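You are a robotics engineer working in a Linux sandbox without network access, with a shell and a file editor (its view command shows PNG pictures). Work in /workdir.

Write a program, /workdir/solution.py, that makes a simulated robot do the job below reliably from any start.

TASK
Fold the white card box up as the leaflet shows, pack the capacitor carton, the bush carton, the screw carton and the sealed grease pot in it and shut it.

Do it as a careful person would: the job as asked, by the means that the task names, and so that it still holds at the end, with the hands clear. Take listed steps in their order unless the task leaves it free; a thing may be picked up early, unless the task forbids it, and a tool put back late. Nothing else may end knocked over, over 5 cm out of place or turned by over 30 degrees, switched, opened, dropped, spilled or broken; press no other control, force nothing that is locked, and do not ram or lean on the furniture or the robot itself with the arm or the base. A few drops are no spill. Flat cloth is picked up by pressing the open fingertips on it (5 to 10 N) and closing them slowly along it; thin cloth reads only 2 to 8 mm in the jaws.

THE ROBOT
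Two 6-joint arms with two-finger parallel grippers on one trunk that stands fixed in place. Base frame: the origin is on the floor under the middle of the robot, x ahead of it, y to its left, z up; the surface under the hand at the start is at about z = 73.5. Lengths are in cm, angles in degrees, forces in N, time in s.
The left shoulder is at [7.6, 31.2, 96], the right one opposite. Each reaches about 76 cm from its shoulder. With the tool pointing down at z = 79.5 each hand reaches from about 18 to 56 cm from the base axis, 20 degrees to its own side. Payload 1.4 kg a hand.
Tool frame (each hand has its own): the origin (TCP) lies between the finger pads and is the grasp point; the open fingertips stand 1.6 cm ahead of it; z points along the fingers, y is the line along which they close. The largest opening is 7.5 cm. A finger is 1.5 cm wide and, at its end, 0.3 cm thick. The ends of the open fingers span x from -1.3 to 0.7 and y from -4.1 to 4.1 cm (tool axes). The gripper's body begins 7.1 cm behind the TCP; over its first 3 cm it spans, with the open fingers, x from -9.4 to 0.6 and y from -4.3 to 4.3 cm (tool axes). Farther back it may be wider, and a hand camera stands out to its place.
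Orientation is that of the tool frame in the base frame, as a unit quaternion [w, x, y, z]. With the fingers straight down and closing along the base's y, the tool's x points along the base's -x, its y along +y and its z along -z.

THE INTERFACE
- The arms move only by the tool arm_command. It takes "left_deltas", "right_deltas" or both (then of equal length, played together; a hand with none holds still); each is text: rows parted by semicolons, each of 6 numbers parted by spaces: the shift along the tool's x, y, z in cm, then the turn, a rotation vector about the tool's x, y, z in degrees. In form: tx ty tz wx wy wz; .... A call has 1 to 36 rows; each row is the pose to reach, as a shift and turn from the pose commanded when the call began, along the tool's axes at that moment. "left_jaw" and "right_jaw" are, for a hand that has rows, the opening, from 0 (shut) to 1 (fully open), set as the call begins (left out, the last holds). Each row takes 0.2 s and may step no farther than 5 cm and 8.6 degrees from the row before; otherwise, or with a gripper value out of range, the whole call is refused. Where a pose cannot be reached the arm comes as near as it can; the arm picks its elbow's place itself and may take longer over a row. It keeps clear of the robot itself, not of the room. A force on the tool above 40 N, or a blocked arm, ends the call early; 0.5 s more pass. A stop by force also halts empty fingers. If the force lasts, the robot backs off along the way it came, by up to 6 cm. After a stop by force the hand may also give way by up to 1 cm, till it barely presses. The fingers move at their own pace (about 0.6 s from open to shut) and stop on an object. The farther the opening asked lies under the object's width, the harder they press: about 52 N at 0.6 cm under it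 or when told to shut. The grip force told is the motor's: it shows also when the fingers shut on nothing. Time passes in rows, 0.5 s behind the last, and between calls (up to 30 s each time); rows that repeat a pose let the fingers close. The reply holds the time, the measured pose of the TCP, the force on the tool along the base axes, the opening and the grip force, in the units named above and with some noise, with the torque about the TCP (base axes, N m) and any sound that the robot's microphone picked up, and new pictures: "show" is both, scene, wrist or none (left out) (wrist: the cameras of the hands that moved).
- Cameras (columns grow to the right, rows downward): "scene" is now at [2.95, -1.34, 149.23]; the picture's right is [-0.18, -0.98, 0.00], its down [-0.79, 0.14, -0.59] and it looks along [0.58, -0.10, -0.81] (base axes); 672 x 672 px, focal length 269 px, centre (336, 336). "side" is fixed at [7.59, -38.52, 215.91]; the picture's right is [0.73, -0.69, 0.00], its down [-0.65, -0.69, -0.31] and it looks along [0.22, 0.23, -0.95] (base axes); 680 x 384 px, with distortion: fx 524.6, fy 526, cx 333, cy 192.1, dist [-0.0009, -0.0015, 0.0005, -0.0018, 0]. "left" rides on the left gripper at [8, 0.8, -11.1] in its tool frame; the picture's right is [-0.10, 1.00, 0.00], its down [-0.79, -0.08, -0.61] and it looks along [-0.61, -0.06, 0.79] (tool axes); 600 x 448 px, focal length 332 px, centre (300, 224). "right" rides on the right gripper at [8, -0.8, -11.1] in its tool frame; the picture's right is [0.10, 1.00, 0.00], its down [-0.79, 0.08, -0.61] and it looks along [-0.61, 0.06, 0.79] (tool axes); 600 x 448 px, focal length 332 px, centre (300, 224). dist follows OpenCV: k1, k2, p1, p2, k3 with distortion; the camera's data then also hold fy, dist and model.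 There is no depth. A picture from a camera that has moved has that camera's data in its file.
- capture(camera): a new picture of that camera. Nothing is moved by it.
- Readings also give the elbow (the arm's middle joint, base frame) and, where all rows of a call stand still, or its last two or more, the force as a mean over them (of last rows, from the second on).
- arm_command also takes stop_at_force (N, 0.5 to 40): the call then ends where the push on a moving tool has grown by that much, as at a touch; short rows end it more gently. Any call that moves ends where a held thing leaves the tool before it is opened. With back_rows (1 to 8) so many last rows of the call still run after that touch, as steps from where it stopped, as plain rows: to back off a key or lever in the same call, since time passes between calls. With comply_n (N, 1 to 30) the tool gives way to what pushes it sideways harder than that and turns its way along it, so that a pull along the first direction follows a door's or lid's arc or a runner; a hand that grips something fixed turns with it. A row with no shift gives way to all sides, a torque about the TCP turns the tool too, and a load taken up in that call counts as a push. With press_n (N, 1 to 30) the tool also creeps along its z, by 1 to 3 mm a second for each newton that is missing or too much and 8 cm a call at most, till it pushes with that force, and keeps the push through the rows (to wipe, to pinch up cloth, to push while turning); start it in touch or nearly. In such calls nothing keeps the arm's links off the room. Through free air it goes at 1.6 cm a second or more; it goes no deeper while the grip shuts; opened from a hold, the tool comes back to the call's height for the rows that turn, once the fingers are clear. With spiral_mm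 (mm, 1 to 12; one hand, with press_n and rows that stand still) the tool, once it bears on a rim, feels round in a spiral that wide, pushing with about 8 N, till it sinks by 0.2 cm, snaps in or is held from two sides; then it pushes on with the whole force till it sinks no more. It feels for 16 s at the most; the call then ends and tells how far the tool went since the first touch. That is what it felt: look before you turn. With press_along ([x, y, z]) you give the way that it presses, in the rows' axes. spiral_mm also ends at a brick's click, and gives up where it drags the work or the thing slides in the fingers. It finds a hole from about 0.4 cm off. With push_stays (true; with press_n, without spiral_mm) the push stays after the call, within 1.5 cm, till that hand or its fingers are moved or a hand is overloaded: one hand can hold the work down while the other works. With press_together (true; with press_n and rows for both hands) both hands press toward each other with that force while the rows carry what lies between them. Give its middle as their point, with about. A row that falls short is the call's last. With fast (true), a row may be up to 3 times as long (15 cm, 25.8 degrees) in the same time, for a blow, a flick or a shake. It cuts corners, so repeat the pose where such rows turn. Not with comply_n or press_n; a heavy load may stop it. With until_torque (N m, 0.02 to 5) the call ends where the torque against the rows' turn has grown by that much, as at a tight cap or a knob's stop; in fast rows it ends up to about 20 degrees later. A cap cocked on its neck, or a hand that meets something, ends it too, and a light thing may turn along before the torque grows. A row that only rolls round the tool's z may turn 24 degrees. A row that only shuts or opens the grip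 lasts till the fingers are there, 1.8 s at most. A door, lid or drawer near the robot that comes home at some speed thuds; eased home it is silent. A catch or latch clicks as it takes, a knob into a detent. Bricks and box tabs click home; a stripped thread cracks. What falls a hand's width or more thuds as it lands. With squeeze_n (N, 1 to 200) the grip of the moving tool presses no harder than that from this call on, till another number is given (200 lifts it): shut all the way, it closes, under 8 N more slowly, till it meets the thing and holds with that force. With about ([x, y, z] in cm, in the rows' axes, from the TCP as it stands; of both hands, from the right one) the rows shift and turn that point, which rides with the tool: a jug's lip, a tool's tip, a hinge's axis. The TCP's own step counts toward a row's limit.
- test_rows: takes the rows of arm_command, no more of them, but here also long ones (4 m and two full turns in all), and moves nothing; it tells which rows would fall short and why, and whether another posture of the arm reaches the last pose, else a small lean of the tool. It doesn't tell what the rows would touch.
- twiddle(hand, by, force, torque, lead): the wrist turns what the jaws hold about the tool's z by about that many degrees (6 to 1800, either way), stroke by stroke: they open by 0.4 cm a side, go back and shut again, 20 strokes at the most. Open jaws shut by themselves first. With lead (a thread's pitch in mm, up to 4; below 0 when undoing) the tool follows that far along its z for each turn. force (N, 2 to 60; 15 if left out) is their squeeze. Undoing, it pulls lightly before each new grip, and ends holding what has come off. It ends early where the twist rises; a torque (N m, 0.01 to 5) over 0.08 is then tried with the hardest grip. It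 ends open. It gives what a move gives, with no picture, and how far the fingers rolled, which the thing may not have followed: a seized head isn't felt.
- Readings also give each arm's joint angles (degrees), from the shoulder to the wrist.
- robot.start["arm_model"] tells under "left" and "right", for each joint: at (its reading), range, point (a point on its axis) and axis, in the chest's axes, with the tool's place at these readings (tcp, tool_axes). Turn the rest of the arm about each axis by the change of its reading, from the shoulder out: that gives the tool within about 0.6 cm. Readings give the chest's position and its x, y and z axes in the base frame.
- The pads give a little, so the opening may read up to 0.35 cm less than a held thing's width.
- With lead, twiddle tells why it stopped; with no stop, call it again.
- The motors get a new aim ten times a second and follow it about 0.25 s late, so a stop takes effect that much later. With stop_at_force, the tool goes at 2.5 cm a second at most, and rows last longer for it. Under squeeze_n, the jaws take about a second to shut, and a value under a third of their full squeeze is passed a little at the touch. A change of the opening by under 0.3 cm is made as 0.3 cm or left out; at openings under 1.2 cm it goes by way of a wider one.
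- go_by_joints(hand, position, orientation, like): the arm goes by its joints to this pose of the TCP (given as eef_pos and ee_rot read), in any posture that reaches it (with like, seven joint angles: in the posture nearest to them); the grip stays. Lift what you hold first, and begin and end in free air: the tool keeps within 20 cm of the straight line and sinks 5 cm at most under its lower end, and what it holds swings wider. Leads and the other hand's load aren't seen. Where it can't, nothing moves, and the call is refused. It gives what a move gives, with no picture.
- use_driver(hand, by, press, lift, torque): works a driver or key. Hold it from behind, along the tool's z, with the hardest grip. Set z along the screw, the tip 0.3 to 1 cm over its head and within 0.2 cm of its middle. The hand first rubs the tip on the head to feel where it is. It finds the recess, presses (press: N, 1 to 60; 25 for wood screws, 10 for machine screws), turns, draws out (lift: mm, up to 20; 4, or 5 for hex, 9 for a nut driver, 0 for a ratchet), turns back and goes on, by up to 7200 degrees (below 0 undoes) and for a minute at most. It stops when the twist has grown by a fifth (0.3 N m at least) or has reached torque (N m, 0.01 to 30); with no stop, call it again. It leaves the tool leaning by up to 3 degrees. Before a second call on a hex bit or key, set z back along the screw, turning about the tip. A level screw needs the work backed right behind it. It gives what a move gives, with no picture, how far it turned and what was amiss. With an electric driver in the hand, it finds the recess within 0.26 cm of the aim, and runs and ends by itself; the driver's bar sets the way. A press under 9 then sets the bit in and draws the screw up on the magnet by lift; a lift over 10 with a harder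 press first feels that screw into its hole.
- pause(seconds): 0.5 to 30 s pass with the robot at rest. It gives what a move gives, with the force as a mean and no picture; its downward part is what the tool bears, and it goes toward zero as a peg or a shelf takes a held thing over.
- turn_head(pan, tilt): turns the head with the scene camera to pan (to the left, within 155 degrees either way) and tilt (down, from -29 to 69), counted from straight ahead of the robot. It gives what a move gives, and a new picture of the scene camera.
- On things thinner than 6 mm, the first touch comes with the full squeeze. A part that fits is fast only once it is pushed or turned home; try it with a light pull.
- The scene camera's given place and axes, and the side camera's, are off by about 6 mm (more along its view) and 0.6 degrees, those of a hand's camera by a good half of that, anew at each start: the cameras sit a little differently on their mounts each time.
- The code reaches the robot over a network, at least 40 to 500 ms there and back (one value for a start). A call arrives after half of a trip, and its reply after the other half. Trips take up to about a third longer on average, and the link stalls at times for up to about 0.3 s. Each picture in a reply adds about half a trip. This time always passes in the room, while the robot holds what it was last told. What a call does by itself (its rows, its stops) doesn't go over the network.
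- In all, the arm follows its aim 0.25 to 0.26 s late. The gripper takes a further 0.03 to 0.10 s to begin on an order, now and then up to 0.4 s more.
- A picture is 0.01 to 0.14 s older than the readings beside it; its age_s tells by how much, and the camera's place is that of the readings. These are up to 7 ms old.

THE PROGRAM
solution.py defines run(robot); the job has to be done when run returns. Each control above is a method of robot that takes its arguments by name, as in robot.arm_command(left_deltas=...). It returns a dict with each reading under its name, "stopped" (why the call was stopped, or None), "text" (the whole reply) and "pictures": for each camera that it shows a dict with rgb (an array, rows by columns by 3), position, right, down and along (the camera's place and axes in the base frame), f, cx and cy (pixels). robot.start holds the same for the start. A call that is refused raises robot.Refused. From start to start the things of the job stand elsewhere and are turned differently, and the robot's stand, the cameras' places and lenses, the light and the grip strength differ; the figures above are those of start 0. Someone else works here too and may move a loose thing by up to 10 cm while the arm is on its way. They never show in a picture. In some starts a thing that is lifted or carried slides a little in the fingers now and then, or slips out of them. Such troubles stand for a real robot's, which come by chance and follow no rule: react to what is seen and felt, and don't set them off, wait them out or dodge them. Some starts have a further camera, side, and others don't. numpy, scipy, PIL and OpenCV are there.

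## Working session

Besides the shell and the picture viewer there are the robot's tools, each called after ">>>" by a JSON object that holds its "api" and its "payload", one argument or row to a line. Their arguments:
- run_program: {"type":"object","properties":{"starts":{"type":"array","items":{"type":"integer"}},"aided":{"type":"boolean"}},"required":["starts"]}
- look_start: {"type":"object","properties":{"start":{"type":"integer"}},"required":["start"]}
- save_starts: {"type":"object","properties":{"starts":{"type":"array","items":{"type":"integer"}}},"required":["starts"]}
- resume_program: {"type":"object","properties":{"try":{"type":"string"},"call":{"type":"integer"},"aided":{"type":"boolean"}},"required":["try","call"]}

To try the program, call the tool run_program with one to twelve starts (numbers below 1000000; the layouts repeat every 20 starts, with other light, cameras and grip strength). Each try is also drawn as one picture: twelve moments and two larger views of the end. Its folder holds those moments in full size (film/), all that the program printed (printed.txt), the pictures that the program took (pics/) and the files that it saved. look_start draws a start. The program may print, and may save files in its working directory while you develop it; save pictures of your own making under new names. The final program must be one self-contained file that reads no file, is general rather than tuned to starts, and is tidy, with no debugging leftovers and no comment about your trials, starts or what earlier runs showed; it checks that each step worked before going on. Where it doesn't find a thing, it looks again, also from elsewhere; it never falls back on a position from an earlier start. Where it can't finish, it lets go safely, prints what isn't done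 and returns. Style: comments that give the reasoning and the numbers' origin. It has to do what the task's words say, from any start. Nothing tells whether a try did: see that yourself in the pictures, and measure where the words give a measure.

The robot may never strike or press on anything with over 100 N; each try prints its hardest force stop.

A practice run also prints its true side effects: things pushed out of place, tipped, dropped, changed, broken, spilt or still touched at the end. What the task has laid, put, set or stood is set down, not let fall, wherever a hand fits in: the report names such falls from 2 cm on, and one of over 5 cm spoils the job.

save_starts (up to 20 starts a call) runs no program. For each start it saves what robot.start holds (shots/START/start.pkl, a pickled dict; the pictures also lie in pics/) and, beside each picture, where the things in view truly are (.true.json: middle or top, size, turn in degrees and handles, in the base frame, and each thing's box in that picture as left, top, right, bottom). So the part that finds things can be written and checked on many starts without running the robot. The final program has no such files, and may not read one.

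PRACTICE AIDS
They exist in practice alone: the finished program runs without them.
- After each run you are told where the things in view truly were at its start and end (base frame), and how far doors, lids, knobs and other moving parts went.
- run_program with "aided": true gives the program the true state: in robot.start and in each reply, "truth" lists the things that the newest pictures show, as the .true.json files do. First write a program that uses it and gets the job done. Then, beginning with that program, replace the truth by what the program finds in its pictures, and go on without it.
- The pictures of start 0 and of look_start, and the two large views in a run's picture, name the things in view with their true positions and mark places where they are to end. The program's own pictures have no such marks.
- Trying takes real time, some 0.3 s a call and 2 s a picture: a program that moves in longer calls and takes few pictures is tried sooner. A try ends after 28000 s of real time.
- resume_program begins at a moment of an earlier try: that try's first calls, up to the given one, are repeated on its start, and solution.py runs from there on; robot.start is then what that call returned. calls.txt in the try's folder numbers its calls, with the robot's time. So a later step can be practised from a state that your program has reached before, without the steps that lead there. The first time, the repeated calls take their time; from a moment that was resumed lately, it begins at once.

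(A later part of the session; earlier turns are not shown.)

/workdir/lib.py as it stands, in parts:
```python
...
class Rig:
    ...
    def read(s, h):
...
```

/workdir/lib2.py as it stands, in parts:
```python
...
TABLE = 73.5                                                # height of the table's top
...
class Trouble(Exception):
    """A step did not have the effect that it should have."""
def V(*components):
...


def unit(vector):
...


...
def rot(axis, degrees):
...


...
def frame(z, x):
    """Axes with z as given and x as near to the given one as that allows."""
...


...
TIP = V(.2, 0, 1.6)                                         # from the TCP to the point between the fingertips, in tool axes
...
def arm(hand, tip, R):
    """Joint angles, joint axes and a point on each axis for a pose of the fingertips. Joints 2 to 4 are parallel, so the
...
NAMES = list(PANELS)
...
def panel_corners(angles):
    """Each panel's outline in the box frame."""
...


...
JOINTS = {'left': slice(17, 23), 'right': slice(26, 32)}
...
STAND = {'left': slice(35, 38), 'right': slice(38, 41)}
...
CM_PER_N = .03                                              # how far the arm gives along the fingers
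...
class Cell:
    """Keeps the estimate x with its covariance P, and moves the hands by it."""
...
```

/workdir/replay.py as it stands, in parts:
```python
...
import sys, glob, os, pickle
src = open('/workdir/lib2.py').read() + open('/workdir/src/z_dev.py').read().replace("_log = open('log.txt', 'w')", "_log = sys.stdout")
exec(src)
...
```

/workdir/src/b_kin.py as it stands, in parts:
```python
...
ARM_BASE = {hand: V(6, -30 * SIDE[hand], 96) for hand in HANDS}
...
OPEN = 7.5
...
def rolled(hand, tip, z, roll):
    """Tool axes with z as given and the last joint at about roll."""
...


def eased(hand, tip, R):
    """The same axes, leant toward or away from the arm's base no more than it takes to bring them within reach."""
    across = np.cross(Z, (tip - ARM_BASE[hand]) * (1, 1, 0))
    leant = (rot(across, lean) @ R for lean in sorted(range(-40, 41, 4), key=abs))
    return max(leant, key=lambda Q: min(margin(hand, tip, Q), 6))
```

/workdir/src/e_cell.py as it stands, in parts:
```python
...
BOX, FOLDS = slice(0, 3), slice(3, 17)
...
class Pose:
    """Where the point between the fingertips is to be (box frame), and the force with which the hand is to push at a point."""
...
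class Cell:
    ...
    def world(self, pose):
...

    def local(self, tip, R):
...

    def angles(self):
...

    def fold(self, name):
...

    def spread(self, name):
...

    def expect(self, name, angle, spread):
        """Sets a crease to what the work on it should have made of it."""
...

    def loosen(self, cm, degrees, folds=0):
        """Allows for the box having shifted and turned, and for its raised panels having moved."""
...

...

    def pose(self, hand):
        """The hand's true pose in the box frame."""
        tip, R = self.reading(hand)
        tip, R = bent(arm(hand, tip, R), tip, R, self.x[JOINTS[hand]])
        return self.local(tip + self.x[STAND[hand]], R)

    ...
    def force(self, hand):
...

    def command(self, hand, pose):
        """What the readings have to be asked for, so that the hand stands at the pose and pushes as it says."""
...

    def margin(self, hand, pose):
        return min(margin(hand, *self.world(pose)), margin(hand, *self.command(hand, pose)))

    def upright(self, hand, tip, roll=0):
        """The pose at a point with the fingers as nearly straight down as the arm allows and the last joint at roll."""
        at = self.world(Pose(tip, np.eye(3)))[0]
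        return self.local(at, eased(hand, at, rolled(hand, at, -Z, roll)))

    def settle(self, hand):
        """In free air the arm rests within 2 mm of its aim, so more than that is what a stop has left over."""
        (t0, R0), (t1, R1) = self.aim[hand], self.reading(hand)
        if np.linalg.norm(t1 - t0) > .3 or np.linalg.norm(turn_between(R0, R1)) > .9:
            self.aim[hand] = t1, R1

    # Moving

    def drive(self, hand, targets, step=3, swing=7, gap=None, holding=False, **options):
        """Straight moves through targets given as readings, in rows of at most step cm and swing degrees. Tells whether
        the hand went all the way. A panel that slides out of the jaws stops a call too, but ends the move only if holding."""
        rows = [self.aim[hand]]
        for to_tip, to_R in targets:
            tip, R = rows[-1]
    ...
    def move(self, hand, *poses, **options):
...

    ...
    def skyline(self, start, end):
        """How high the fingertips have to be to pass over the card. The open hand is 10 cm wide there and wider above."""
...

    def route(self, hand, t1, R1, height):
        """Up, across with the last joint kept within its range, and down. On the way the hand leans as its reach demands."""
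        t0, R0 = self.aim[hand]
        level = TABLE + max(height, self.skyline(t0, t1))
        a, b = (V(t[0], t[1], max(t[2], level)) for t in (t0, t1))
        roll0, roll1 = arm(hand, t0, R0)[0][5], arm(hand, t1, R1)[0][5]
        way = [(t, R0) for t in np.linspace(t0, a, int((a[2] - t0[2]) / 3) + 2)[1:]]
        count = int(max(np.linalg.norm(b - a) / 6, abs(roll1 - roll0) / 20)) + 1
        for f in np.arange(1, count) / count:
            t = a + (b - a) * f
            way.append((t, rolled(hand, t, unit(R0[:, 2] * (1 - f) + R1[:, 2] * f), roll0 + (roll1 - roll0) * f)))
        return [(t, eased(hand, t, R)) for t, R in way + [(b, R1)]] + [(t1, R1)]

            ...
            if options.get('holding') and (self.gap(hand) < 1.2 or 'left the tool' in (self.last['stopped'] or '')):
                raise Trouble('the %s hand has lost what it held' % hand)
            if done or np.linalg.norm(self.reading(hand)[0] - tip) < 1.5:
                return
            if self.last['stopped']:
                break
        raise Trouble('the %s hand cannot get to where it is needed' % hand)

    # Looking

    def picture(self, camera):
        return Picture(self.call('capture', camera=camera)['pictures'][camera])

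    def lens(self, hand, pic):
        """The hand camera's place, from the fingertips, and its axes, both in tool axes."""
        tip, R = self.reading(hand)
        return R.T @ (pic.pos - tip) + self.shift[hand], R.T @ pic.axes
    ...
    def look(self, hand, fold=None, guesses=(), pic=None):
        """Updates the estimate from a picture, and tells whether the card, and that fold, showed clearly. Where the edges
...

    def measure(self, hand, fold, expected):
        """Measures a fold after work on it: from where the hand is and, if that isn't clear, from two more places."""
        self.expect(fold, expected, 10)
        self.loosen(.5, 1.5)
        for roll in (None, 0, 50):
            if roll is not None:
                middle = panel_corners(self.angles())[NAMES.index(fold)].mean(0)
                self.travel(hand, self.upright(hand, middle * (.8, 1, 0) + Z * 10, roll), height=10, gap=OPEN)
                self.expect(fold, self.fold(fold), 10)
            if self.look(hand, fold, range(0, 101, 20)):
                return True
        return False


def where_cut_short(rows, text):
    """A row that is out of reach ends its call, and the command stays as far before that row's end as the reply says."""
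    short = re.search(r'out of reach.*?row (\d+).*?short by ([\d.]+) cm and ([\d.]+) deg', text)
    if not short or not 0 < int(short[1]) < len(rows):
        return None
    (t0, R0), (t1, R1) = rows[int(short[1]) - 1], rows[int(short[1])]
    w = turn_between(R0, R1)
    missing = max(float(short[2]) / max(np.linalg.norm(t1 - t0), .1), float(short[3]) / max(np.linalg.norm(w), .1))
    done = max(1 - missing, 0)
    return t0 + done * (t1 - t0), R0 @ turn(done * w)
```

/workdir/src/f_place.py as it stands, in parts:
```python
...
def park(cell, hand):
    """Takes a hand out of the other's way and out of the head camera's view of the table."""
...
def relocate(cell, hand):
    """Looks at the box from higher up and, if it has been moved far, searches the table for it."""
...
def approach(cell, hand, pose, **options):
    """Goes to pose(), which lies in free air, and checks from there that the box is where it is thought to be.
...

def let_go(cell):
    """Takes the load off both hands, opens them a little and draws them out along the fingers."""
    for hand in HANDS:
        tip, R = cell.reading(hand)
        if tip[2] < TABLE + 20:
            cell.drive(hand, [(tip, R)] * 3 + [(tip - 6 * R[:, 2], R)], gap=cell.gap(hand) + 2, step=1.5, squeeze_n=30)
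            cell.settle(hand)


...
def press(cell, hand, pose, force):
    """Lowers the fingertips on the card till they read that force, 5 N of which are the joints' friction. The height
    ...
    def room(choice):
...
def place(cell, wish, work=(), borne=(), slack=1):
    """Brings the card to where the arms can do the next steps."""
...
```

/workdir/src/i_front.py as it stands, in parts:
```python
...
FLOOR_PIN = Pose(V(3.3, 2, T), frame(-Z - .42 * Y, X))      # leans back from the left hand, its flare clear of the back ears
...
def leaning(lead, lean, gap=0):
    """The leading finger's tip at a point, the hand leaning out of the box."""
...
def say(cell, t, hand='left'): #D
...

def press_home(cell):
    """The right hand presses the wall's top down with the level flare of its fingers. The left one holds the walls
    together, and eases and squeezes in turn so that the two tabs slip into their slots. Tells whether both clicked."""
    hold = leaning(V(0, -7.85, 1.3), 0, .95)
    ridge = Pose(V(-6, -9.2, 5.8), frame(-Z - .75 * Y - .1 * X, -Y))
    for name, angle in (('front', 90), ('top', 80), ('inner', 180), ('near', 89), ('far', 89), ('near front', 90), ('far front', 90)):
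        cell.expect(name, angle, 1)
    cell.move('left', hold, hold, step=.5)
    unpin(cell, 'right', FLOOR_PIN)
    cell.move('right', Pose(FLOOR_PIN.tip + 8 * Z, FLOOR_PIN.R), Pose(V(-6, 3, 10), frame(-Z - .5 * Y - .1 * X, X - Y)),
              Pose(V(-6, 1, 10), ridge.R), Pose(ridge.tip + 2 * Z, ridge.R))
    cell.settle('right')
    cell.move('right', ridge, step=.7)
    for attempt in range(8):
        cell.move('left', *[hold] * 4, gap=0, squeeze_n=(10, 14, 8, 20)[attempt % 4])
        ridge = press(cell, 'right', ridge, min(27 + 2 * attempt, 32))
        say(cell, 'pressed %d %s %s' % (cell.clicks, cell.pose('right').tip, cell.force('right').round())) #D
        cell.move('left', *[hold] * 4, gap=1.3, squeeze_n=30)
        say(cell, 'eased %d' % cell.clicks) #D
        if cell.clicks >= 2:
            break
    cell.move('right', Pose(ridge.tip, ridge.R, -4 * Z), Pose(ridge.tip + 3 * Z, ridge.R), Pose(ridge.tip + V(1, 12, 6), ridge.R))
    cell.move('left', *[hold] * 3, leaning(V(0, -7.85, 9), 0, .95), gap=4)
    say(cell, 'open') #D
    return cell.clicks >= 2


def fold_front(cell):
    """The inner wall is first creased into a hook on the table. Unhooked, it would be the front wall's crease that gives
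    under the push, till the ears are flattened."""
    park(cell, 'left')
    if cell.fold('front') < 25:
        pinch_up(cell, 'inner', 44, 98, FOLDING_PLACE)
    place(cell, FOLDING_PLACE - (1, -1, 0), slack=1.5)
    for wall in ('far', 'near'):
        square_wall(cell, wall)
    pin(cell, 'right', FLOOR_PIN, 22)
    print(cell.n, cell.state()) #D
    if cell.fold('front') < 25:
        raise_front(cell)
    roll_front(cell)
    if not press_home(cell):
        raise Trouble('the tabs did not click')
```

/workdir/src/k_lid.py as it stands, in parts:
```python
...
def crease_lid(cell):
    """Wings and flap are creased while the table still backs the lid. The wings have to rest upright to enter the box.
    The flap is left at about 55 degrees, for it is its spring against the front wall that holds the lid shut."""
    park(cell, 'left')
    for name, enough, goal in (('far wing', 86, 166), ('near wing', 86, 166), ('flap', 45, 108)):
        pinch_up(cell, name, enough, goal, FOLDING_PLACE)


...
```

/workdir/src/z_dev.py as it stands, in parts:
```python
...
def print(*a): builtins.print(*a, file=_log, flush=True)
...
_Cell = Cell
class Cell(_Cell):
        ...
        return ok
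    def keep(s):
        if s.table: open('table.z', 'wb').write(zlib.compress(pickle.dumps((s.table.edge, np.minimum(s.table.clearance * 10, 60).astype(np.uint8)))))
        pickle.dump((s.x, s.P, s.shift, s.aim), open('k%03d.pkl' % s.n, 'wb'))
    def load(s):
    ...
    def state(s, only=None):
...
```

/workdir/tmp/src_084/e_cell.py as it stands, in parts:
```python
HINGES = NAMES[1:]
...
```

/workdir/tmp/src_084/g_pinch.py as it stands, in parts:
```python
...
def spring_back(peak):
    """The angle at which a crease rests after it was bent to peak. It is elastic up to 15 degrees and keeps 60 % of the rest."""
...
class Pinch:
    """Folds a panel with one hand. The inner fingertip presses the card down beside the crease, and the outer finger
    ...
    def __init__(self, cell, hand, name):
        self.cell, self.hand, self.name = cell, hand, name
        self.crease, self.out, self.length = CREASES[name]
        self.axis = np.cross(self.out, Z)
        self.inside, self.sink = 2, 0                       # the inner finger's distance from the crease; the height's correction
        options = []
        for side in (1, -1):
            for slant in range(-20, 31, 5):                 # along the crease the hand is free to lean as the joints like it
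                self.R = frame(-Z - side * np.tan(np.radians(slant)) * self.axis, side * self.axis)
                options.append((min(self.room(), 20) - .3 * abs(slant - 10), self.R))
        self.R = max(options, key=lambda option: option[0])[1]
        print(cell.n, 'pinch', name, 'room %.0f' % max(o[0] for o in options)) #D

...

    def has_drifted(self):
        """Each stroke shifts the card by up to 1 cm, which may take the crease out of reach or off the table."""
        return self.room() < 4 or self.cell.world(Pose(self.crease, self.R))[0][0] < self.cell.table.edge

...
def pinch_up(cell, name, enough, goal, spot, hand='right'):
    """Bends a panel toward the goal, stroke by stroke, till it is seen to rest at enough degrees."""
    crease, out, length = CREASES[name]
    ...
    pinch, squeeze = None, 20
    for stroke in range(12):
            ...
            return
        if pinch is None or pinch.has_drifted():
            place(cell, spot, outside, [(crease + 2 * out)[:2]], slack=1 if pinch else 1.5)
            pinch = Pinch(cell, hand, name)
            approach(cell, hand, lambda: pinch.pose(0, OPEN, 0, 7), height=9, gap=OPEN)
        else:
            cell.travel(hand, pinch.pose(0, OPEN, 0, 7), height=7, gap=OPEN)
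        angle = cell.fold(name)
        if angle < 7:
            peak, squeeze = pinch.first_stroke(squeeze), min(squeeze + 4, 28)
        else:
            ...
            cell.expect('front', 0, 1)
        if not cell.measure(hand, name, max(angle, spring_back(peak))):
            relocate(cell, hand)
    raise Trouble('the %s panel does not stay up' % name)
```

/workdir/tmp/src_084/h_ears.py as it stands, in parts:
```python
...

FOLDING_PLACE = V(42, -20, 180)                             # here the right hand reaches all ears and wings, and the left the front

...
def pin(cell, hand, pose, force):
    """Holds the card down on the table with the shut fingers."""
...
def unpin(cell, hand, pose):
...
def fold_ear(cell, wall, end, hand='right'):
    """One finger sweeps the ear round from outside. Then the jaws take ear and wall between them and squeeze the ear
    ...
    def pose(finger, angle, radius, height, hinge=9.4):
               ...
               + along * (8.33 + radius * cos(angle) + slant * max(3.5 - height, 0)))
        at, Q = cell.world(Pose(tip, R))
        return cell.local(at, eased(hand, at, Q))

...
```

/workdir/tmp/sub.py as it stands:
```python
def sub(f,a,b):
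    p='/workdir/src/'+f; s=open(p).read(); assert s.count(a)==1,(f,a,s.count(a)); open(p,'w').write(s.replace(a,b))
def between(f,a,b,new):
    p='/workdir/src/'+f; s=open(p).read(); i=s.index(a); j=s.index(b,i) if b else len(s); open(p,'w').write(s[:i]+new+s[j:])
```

```bash
cd /workdir && cat > tmp/e2.py <<'E'
exec(open('/workdir/lib2.py').read()); import pickle
np.set_printoptions(precision=1,suppress=True,linewidth=200)
for n in (230,236,256,274):
    d=pickle.load(open('runs/086_start43/s%03d.pkl'%n,'rb')); L=d['last']
    w,x,y,z=L['right_ee_rot']; R=Rotation.from_quat([x,y,z,w]).as_matrix(); t=V(*L['right_eef_pos'])+R@TIP
    print(n,L['right_joint angles'],arm('right',t,R)[0],t,R[:,2],d['x'][JOINTS['right']],d['x'][STAND['right']],d['x'][:3],d['tbox'])
    k=pickle.load(open('runs/086_start43/k%03d.pkl'%n,'rb')); print('    aim',k[3]['right'][0],k[3]['right'][1][:,2], 'L',L['left_joint angles'])
E
python3 tmp/e2.py; grep -E "^ *23[5-9]" runs/086_start43/calls.txt | cut -c1-700
```

```text
230 [36.8, 25.4, 0.0, 109.6, 37.7, 75.9, -55.2] [ 36.8  25.3 109.7  37.6  75.9 -55.3] [34.1 -8.  80.6] [-0.   0.3 -1. ] [-0.2 -0.1 -0.2 -4.5 -1.7  4.2] [-2.1 -0.9  0.2] [ 42.6 -20.7 179.8] [ 42.5 -20.3 179. ]
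    aim [34.  -8.1 80.5] [-0.   0.3 -1. ] L [28.5, 52.2, 0.0, 97.9, 6.9, 53.9, 37.0]
236 [24.8, 68.5, 0.0, 33.9, 75.1, 73.8, -67.8] [ 24.8  68.3  34.2  74.9  73.8 -67.8] [52.1 -7.6 80.2] [-0.1  0.3 -1. ] [-0.2 -0.1 -0.2 -4.5 -1.7  4.2] [-2.1 -0.9  0.2] [ 42.2 -20.4 179.9] [ 42.5 -20.3 179. ]
    aim [52.1 -7.6 80.2] [-0.1  0.3 -1. ] L [28.5, 52.3, 0.0, 97.9, 6.9, 53.8, 37.0]
256 [24.5, 68.3, 0.0, 32.4, 75.1, 74.1, -67.8] [ 24.5  68.2  32.6  75.   74.1 -67.8] [52.9 -7.7 80.9] [-0.   0.3 -1. ] [-0.2 -0.1 -0.2 -4.5 -1.7  4.2] [-2.1 -0.8  0.2] [ 42.4 -20.6 179.5] [ 42.3 -20.4 179. ]
    aim [52.9 -7.7 80.9] [-0.   0.3 -1. ] L [28.7, 51.9, 0.0, 98.2, 6.6, 54.3, 36.8]
274 [23.8, 65.1, 0.0, 39.0, 71.6, 74.4, -67.1] [ 23.8  64.8  39.5  71.3  74.4 -67.1] [52.6 -8.5 80.8] [-0.   0.3 -1. ] [-0.3 -0.1 -0.  -4.6 -1.7  4. ] [-2.1 -0.8  0.2] [ 41.9 -21.1 178.5] [ 41.7 -21.  178. ]
    aim [52.6 -8.5 80.8] [-0.   0.3 -1. ] L [29.2, 52.7, 0.0, 96.2, 8.5, 54.2, 36.2]
235 462.3 s arm_command
236 462.5 s capture
237 468.6 s arm_command
238 470.1 s arm_command
239 472.4 s arm_command
```

```bash
cd /workdir && f(){ echo "-- $1"; awk -v a=$2 -v b=$3 '$1>=a && $1<=b' runs/086_start$1/forces.txt | sed -E 's/ +/ /g; s/ r tip//' | cut -c1-70; }; f 53 90 101; f 53 436 442; f 49 372 379; f 49 457 469; f 51 146 158; f 52 49 56; grep level runs/086_start{53,49}/log.txt | cut -d: -f2 | tr '\n' ';'
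```

```text
-- 53
90 [-8.13 0.06 1.89] F [-2. -1. 1.] gap 7.50 grip 0
91 [-6.92 -0.06 -0.16] F [-3. 0. 23.] gap 7.47 grip 0
92 [-6.94 -0.01 -0.16] F [-7. -1. 26.] gap 7.45 grip 0
93 [-6.34 0.08 0.66] F [-4. -0. 25.] gap 7.43 grip 0
94 [-5.58 0.04 0.73] F [-1. 0. 28.] gap 6.30 grip 0
95 [-4.85 0.19 0.62] F [ 2. -2. 29.] gap 4.85 grip 0
96 [-4.33 0.16 0.4 ] F [ 6. -2. 32.] gap 3.61 grip 1
97 [-4.35 0.09 0.45] F [-4. 1. 20.] gap 3.36 grip 3
98 [-4.38 0.15 0.4 ] F [-3. -1. 19.] gap 3.04 grip 4
99 [-6.38 0.03 1.81] F [-0. 0. 5.] gap 2.44 grip 1
100 [-5.72 0.17 1.39] F [ 0. -0. 4.] gap 2.44 grip 1
101 [0.05 0.03 6.18] F [-6. 1. -0.] gap 7.50 grip 0
-- 53
436 [11.13 23.12 0.11] F [ 8. 0. 27.] gap 6.26 grip 0
437 [11.15 23.14 0.04] F [ 6. -1. 33.] gap 6.23 grip 0
438 [11.17 23.15 0.04] F [ 3. -1. 29.] gap 6.26 grip 0
439 [11.47 23.1 -0.05] F [-0. -2. 30.] gap 6.28 grip 0
440 [11.5 23.18 0.01] F [ 3. -2. 32.] gap 5.29 grip 10
441 [11.29 23.33 0.43] F [ 2. -2. 21.] gap 4.97 grip 9
442 [ 0.72 23.36 6.67] F [ 1. -0. -0.] gap 7.45 grip 0
-- 49
373 [-11.07 23.5 1.72] F [ 5. -1. 1.] gap 6.31 grip 0
374 [-9.83 23.19 -0.39] F [-5. 2. 28.] gap 6.27 grip 0
375 [-9.83 23.13 -0.45] F [-3. 1. 28.] gap 6.27 grip 0
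376 [-9.84 23.11 -0.48] F [ 1. 1. 28.] gap 6.27 grip 0
377 [-9.97 23.1 -0.47] F [-7. 3. 28.] gap 5.50 grip 14
378 [-10.97 22.92 1.68] F [ 3. -1. 10.] gap 5.21 grip 2
379 [ 0.58 23.3 6.83] F [-5. 1. -1.] gap 7.46 grip 0
-- 49
457 [ 9.35 23.44 7.15] F [ 2. -1. 1.] gap 7.50 grip 0
458 [ 8.75 23.46 1.61] F [-0. -0. 2.] gap 7.50 grip 0
459 [ 9.01 23.42 0.66] F [-3. -1. 4.] gap 7.48 grip 0
460 [ 9.1 23.17 0.27] F [ 5. -2. 26.] gap 7.44 grip 0
461 [ 8.52 23.13 0.76] F [ 3. -2. 28.] gap 6.51 grip 6
462 [ 7.83 23.27 1.29] F [ 4. -1. 28.] gap 5.50 grip 0
463 [ 7.06 23.29 1.46] F [ 4. -0. 26.] gap 4.36 grip 0
464 [ 6.23 23.33 1.18] F [ 2. -2. 25.] gap 2.68 grip 0
465 [ 6.15 23.3 1.07] F [-3. -0. 26.] gap 2.33 grip 0
466 [ 6.07 23.33 1.01] F [ 2. -1. 25.] gap 2.02 grip 0
467 [ 5.99 23.34 0.86] F [-1. -0. 24.] gap 1.58 grip 0
468 [ 5.96 23.31 0.77] F [ 4. -1. 26.] gap 1.28 grip 0
469 [ 5.96 23.33 0.76] F [ 1. -0. 23.] gap 1.14 grip 22
-- 51
146 [8.03 0.11 1.8 ] F [ 1. -0. 1.] gap 7.48 grip 0
147 [8.19 0.35 0.17] F [ 6. 1. 26.] gap 7.42 grip 0
148 [7.8 0.35 1.42] F [ 6. 0. 23.] gap 7.39 grip 0
149 [6.99 0.38 1.53] F [ 4. -0. 22.] gap 5.99 grip 0
150 [6.34 0.38 1.51] F [ 6. 1. 23.] gap 4.82 grip 0
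151 [5.7 0.35 1.3 ] F [ 6. 2. 23.] gap 3.53 grip 0
152 [5.58 0.35 1.2 ] F [ 2. 0. 23.] gap 3.22 grip 0
153 [5.57 0.32 1.13] F [ 3. 1. 24.] gap 2.97 grip 4
154 [7.07 0.53 2.14] F [0. 0. 1.] gap 2.46 grip 1
155 [5.84 0.48 0.95] F [ 5. 0. 24.] gap 2.44 grip 0
156 [5.89 0.46 0.86] F [ 6. 1. 24.] gap 1.99 grip 6
157 [6.03 0.45 0.85] F [ 7. 2. 23.] gap 1.51 grip 9
158 [8.47 0.26 3.65] F [ 2. -1. 2.] gap 7.50 grip 0
-- 52
49 [-11.34 0.06 1.99] F [-0. -0. 1.] gap 7.50 grip 0
50 [-10.31 0.3 -0.2 ] F [-3. -1. 22.] gap 7.47 grip 0
51 [-10.29 0.35 -0.28] F [-6. -1. 24.] gap 7.47 grip 0
52 [-10.27 0.34 -0.29] F [-5. -1. 26.] gap 7.47 grip 0
53 [-10.03 0.32 -0.28] F [-6. -0. 26.] gap 7.12 grip 15
54 [-9.41 0.42 0.53] F [-3. -2. 27.] gap 6.58 grip 10
55 [-9.9 0.32 2.1 ] F [2. 1. 5.] gap 5.29 grip 0
56 [-10.67 0.14 6.39] F [5. 3. 0.] gap 7.48 grip 0
36 level -1.8 share 1.19 short 1 sink 0.00;45 level 0.0 share 1.18 short 1 sink 0.00;116 level -1.8 share 0.86 short 5 sink 0.00;260 level -0.9 share 0.52 short 0 sink 0.00;395 level -1.8 share 1.07 short -0 sink 0.00;439 level -2.7 share 0.73 short -3 sink 0.00;450 level -2.7 share 0.62 short -0 sink 0.20;492 level -1.8 share 0.75 short -1 sink 0.00;25 level -1.8 share 1.10 short 1 sink 0.00;94 level -1.8 share 0.54 short 0 sink 0.00;217 level -1.8 share 0.56 short 0 sink 0.00;226 level -1.8 share 0.56 short -0 sink 0.00;376 level -1.8 share 0.72 short -1 sink 0.00;432 level -2.7 share 0.72 short -1 sink -0.16;476 level -0.9 share 0.53 short -1 sink 0.00;
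```

```bash
cd /workdir && python3 - <<'E'
exec(open('/workdir/tmp/sub.py').read())
between('b_kin.py','\n\ndef eased',None,'')
between('e_cell.py','    def margin(self','    def settle','''    def margin(self, hand, pose):
        """The joints' stops limit the true pose, and the robot's own check limits the commanded one."""
        return min(margin(hand, *self.world(pose)), margin(hand, *self.command(hand, pose)))

    def eased(self, hand, pose, room=6):
        """The pose leant toward or away from the arm's base by no more than it takes to leave the joints so much room."""
        across = np.cross(Z, (pose.tip - self.local(ARM_BASE[hand], pose.R).tip) * (1, 1, 0))
        options = []
        for lean in sorted(range(-40, 41, 4), key=abs):
            leant = Pose(pose.tip, rot(across, lean) @ pose.R)
            options.append((self.margin(hand, leant), leant))
            if options[-1][0] >= room:
                break
        return max(options, key=lambda option: option[0])[1]

    def upright(self, hand, tip, roll=0):
        """The pose at a point with the fingers as nearly straight down as the arm allows and the last joint at roll."""
        at = self.world(Pose(tip, np.eye(3)))[0]
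        return self.eased(hand, self.local(at, rolled(hand, at, -Z, roll)))

''')
between('e_cell.py','    def route(self','    # Looking','''    def route(self, hand, goal, height):
        """Up, across with the last joint kept within its range, and down. On the way the hand leans as its reach demands."""
        (t0, R0), (t1, R1) = self.world(self.pose(hand)), self.world(goal)
        level = TABLE + max(height, self.skyline(t0, t1))
        a, b = (V(t[0], t[1], max(t[2], level)) for t in (t0, t1))
        roll0, roll1 = arm(hand, t0, R0)[0][5], arm(hand, t1, R1)[0][5]
        way = [(t, R0) for t in np.linspace(t0, a, int((a[2] - t0[2]) / 3) + 2)[1:]]
        count = int(max(np.linalg.norm(b - a) / 6, abs(roll1 - roll0) / 20)) + 1
        for f in np.arange(1, count) / count:
            t = a + (b - a) * f
            way.append((t, rolled(hand, t, unit(R0[:, 2] * (1 - f) + R1[:, 2] * f), roll0 + (roll1 - roll0) * f)))
        return [self.eased(hand, self.local(t, R)) for t, R in way + [(b, R1)]] + [goal]

    def travel(self, hand, goal, height=14, **options):
        """Goes from free air to free air, at least so high over the table."""
        self.settle(hand)
        for _ in range(3):
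            done = self.move(hand, *self.route(hand, goal, height), **options)
            self.settle(hand)
            if options.get('holding') and (self.gap(hand) < 1.2 or 'left the tool' in (self.last['stopped'] or '')):
                raise Trouble('the %s hand has lost what it held' % hand)
            if done or np.linalg.norm(self.pose(hand).tip - goal.tip) < 1.5:
                return
            if self.last['stopped']:
                break
        raise Trouble('the %s hand cannot get to where it is needed' % hand)

''')
between('h_ears.py','        at, Q = cell.world(Pose(tip, R))',None,'''        return cell.eased(hand, Pose(tip, R), 8)

    def sweep(*poses, **options):
        if not cell.move(hand, *poses, **options):
            raise Trouble('the hand was held up at the %s ear' % name)

    cell.travel(hand, pose(1, first, 5.4, 7.5), height=8, gap=gap, squeeze_n=15)
    cell.loosen(.2, .5)
    cell.look(hand)
    if cell.fold(name) < 45:
        sweep(pose(1, first, 5.4, 1.1), *[pose(1, angle, 4.6 - angle / 200, 1.1) for angle in np.linspace(0, 105, 10)],
              pose(1, 90, 4.4, 1.5), pose(1, 50, 4.6, 2), pose(1, 40, 4.8, 7.5), step=1.5)
        cell.expect(name, 55, 8)
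    gap = 6
    last = pose(-1, 135, 4, 2.6, 9.15)
    sweep(pose(-1, 18, 4.6, 7.5, 9.7), *[pose(-1, angle, 4.2, 2.6, 9.7) for angle in range(18, 110, 18)], last, gap=gap, step=2)
    cell.move(hand, *[last] * 5, gap=1.4 if end == 'front' else 1.1)
    cell.move(hand, *[last] * 4, pose(-1, 135, 4, 5.5, 9.15), pose(-1, 100, 3, 8, 9.15), gap=gap)
    cell.expect(wall, cell.fold(wall), 4)
    cell.expect(name, 88, 8)


def fold_ears(cell):
    """The left hand holds the card down, at the end away from the ears that the right one works on."""
    holds = {'back': Pose(V(2, -7.2, T), frame(-Z + .5 * Y, X)), 'front': Pose(V(3, -18, T), frame(-Z + .9 * Y, X))}
    park(cell, 'left')
    for attempt in range(3):
        todo = {end: [wall for wall in ('near', 'far') if cell.fold(wall + ' ' + end) < 80] for end in holds}
        if not any(todo.values()):
            return
        place(cell, FRONT_PLACE, [(1.5, -22.5)])
        for end in filter(todo.get, holds):
            cell.travel('right', cell.upright('right', V(0, 16, 10)), height=10)
            pin(cell, 'left', holds[end], 20)
            for wall in todo[end]:
                fold_ear(cell, wall, end)
            cell.travel('right', cell.upright('right', V(0, 16, 10)), height=10)
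            unpin(cell, 'left', holds[end])
        park(cell, 'left')
        for ear in [wall + ' ' + end for end in holds for wall in todo[end]]:
            measure(cell, ear, cell.fold(ear))
    if min(cell.fold(name) for name in HINGES if name.endswith((' front', ' back'))) < 70:
        raise Trouble('an ear does not stay in')
''')
sub('h_ears.py',"FOLDING_PLACE = V(42, -20, 180)                             # here the right hand reaches all ears and wings, and the left the front",
"""WING_PLACE = V(42, -20, 180)                                # here the right wrist can lean over both wings and the far wall
FRONT_PLACE = V(40.7, -19.5, 180)                           # here the right hand reaches all four ears, and the left the front""")
import re
p='/workdir/src/h_ears.py'; s=open(p).read(); open(p,'w').write(s.replace('FOLDING_PLACE','WING_PLACE'))
sub('k_lid.py','FOLDING_PLACE','WING_PLACE')
sub('i_front.py',"44, 98, FOLDING_PLACE)","44, 98, FRONT_PLACE)")
sub('i_front.py',"FOLDING_PLACE - (1, -1, 0), slack=1.5","FRONT_PLACE, slack=1.5")
# measure moves out of Cell, and relocates when the card isn't where it was
between('e_cell.py','\n    def measure(self','\n\ndef where_cut_short','')
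sub('f_place.py','def let_go(cell)','''def measure(cell, fold, expected, hand='right'):
    """Measures a fold after work on it: from where the hand is and, if that isn't clear, from up to three more places."""
    cell.expect(fold, expected, 10)
    cell.loosen(.5, 1.5)
    n = cell.n #D
    for roll in (None, 0, 50, -30):
        if roll == -30:
            relocate(cell, hand)
        if roll is not None:
            middle = panel_corners(cell.angles())[NAMES.index(fold)].mean(0)
            cell.travel(hand, cell.upright(hand, middle * (.8, 1, 0) + Z * 10, roll), height=10, gap=OPEN)
            cell.expect(fold, cell.fold(fold), 10)
        if cell.look(hand, fold, range(0, 101, 20)):
            break
    print(cell.n, fold, 'ok +%d' % (cell.n - n), cell.seen[fold], '%.1f' % cell.spread(fold), cell.state(fold)) #D


def let_go(cell)''')
sub('g_pinch.py',"""        if not cell.measure(hand, name, max(angle, spring_back(peak))):
            relocate(cell, hand)
""","""        measure(cell, name, max(angle, spring_back(peak)))
""")
sub('g_pinch.py',"""        if pinch is None or pinch.has_drifted():
            place(cell, spot, outside, [(crease + 2 * out)[:2]], slack=1 if pinch else 1.5)
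            pinch = Pinch(cell, hand, name)
            approach(cell, hand, lambda: pinch.pose(0, OPEN, 0, 7), height=9, gap=OPEN)
        else:
""","""        if pinch is None or pinch.has_drifted():
            place(cell, spot, outside, [(crease + 2 * out)[:2]], slack=1 if pinch else 1.5)
            pinch = Pinch(cell, hand, name)
            approach(cell, hand, lambda: pinch.pose(0, OPEN, 0, 7), height=9, gap=OPEN)
            if pinch.has_moved():
                continue
        else:
""")
between('g_pinch.py','    def has_drifted','    def pose(self','''    def has_moved(self):
        return np.any(abs(self.cell.x[BOX] - self.box) > (4, 4, 15))

    def has_drifted(self):
        """Each stroke shifts the card by up to 1 cm, which may take the crease out of reach or off the table."""
        return self.has_moved() or self.room() < 4 or self.cell.world(Pose(self.crease, self.R))[0][0] < self.cell.table.edge

''')
sub('g_pinch.py',"self.cell, self.hand, self.name = cell, hand, name","self.cell, self.hand, self.name, self.box = cell, hand, name, cell.x[BOX].copy()")
between('i_front.py','def press_home','def fold_front','''def press_home(cell):
    """The right hand presses the wall's top down with the level flare of its fingers. The left one holds the walls
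    together, and eases and squeezes in turn so that the two tabs slip into their slots. Tells whether both clicked."""
    for name, angle in (('front', 90), ('top', 80), ('inner', 180), ('near', 89), ('far', 89), ('near front', 90), ('far front', 90)):
        cell.expect(name, angle, 1)
    hold = leaning(V(.5, -7.85, 1.3), 0, .95)
    ridge = Pose(V(-6.2, -9.2, 5.8), frame(-Z - .75 * Y - .1 * X, -Y))
    cell.move('left', hold, hold, step=.5)
    unpin(cell, 'right', FLOOR_PIN)
    cell.move('right', Pose(FLOOR_PIN.tip + 8 * Z, FLOOR_PIN.R), Pose(V(-6, 3, 10), frame(-Z - .5 * Y - .1 * X, X - Y)),
              Pose(V(-6, 1, 10), ridge.R))
    cell.settle('right')
    for attempt in range(8):
        for _ in range(4):                                  # the robot keeps its hands apart, so make room if it asks for that
            if cell.move('right', Pose(ridge.tip + (1, 0, 2) if cell.pose('right').tip[2] > 8 else ridge.tip, ridge.R), ridge, step=1):
                break
            hold, ridge = Pose(hold.tip + .8 * X, hold.R), Pose(ridge.tip - .3 * X, ridge.R)
            cell.move('left', hold, hold, step=.5)
        cell.move('left', *[hold] * 4, gap=0, squeeze_n=(10, 14, 8, 20)[attempt % 4])
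        ridge = press(cell, 'right', ridge, min(27 + 2 * attempt, 32))
        say(cell, 'pressed %d %s %s' % (cell.clicks, cell.pose('right').tip, cell.force('right').round())) #D
        cell.move('left', *[hold] * 4, gap=1.3, squeeze_n=30)
        say(cell, 'eased %d' % cell.clicks) #D
        if cell.clicks >= 2:
            break
    cell.move('right', Pose(ridge.tip, ridge.R, -4 * Z), Pose(ridge.tip + 3 * Z, ridge.R), Pose(ridge.tip + V(1, 12, 6), ridge.R))
    cell.move('left', *[hold] * 3, Pose(hold.tip + 7.7 * Z, hold.R), gap=4)
    say(cell, 'open') #D
    return cell.clicks >= 2


''')
between('z_dev.py','    def measure(s','    def keep','')
E
grep -n "eased(" src/*.py | cut -c1-100
```

```text
src/e_cell.py:125:    def eased(self, hand, pose, room=6):
src/e_cell.py:139:        return self.eased(hand, self.local(at, rolled(hand, at, -Z, roll)))
src/e_cell.py:203:        return [self.eased(hand, self.local(t, R)) for t, R in way + [(b, R1)]] + 
src/h_ears.py:50:        return cell.eased(hand, Pose(tip, R), 8)
```

```bash
cd /workdir && python3 - <<'E'
exec(open('/workdir/tmp/sub.py').read())
between('i_front.py',"              Pose(V(-6, 1, 10), ridge.R))","    cell.move('right', Pose(ridge.tip, ridge.R, -4 * Z)",'''              Pose(V(-6, 1, 10), ridge.R), Pose(ridge.tip + 2 * Z, ridge.R))
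    cell.settle('right')
    cell.move('right', ridge, step=.7)
    for attempt in range(10):
        cell.move('left', *[hold] * 4, gap=0, squeeze_n=(10, 14, 8, 20)[attempt % 4])
        ridge = press(cell, 'right', ridge, min(27 + 2 * attempt, 32))
        too_close = 'other arm' in cell.last['text']
        say(cell, 'pressed %d %s %s' % (cell.clicks, cell.pose('right').tip, cell.force('right').round())) #D
        cell.move('left', *[hold] * 4, gap=1.3, squeeze_n=30)
        say(cell, 'eased %d' % cell.clicks) #D
        if cell.clicks >= 2:
            break
        if too_close and hold.tip[0] < 5.5:                 # the robot keeps its hands apart, so they move apart along the wall
            hold, ridge = Pose(hold.tip + X, hold.R), Pose(ridge.tip - .3 * X, ridge.R)
            cell.move('left', hold, hold, step=.5)
            cell.move('right', Pose(ridge.tip + 2 * Z, ridge.R), ridge, step=1)
''')
between('f_place.py',"    cell.move(hand, Pose(pose.tip, pose.R, -Z * 4), Pose","def drag",'''    done = cell.move(hand, Pose(pose.tip, pose.R, -Z * 4), Pose(pose.tip, pose.R, -Z * (force - 5)), step=.6)
    for _ in range(4):
        error = force - cell.force(hand)[2]
        if abs(error) < 4 or not (done or cell.last['stopped']):
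            break
        pose = Pose(pose.tip - Z * np.clip(error * CM_PER_N, -.4, .4) * (1 if done else -1), pose.R)
        done = cell.move(hand, Pose(pose.tip, pose.R, -Z * (force - 5)))
    return pose


''')
between('f_place.py',"    done = cell.move(hand, Pose(pose.tip, pose.R, -Z * 4), Pose","def drag",'''    cell.move(hand, Pose(pose.tip, pose.R, -Z * 4), Pose(pose.tip, pose.R, -Z * (force - 5)), step=.6)
    for _ in range(4):
        error = force - (40 if cell.last['stopped'] else cell.force(hand)[2])       # the robot stops at 40 N and backs off
        if abs(error) < 4 or 'out of reach' in cell.last['text']:
            break
        pose = Pose(pose.tip - Z * np.clip(error * CM_PER_N, -.4, .4), pose.R)
        cell.move(hand, Pose(pose.tip, pose.R, -Z * (force - 5)))
    return pose


''')
E
cat > exp/probe.py <<'E'
_drive = _Cell.drive
def drive(s, hand, targets, *a, **k):
    ok = _drive(s, hand, targets, *a, **k)
    tl, tr = s.aim['left'][0], s.aim['right'][0]
    if np.linalg.norm(tl - tr) < 30:
        R = s.aim[hand][1]; dirs = [sg * v for v in np.eye(3) for sg in (1, -1)]
        rows = [(r * R.T @ d, r, i) for r in (1.5, 3, 4.5) for i, d in enumerate(dirs)]
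        try:
            o = s.robot.test_rows(**{hand + '_deltas': '; '.join('%.2f %.2f %.2f 0 0 0' % tuple(v[0]) for v in rows)})
            t = o['text'] if isinstance(o, dict) else str(o)
            if 'other arm' in t or not hasattr(s, 'said'):
                s.said = 1; open('probe.txt', 'a').write('%d %s L %s R %s | %s\n' % (s.n, hand[0], s.pose('left').tip.round(), s.pose('right').tip.round(), t.replace('\n', ' / ')[:700]))
        except Exception as e:
            open('probe.txt', 'a').write('%d ERR %r\n' % (s.n, e))
    return ok
Cell.drive = drive
E
./b.sh exp/probe.py && echo ok
```

```text
ok
```

```bash
cd /workdir && ls && wc -l src/* solution.py && cat b.sh && cat exp/probe.py
```

```text
__pycache__
b.sh
base.py
dev.py
devv.py
exp
kin.py
last.sh
lib.py
lib2.py
log.sh
mk.sh
mklib.sh
model.py
pics
r.sh
replay.py
runs
sh.py
shots
solution.py
src
start0
tmp
vis.py
    60 src/a_head.py
    67 src/b_kin.py
   106 src/c_model.py
   147 src/d_vis.py
    77 src/d_wroom.py
   314 src/e_cell.py
   213 src/f_place.py
   165 src/g_pinch.py
    92 src/h_ears.py
   146 src/i_front.py
   256 src/j_pack.py
   201 src/k_lid.py
    53 src/m_run.py
    72 src/z_dev.py
  1985 solution.py
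  3954 total
#!/bin/bash
cd /workdir; cat src/[a-y]_*.py src/z_dev.py "$@" > solution.py; python3 -m py_compile solution.py; cat src/[a-y]_*.py > lib2.py
_drive = _Cell.drive
def drive(s, hand, targets, *a, **k):
    ok = _drive(s, hand, targets, *a, **k)
    tl, tr = s.aim['left'][0], s.aim['right'][0]
    if np.linalg.norm(tl - tr) < 30:
        R = s.aim[hand][1]; dirs = [sg * v for v in np.eye(3) for sg in (1, -1)]
        rows = [(r * R.T @ d, r, i) for r in (1.5, 3, 4.5) for i, d in enumerate(dirs)]
        try:
            o = s.robot.test_rows(**{hand + '_deltas': '; '.join('%.2f %.2f %.2f 0 0 0' % tuple(v[0]) for v in rows)})
            t = o['text'] if isinstance(o, dict) else str(o)
            if 'other arm' in t or not hasattr(s, 'said'):
                s.said = 1; open('probe.txt', 'a').write('%d %s L %s R %s | %s\n' % (s.n, hand[0], s.pose('left').tip.round(), s.pose('right').tip.round(), t.replace('\n', ' / ')[:700]))
        except Exception as e:
            open('probe.txt', 'a').write('%d ERR %r\n' % (s.n, e))
    return ok
Cell.drive = drive
```

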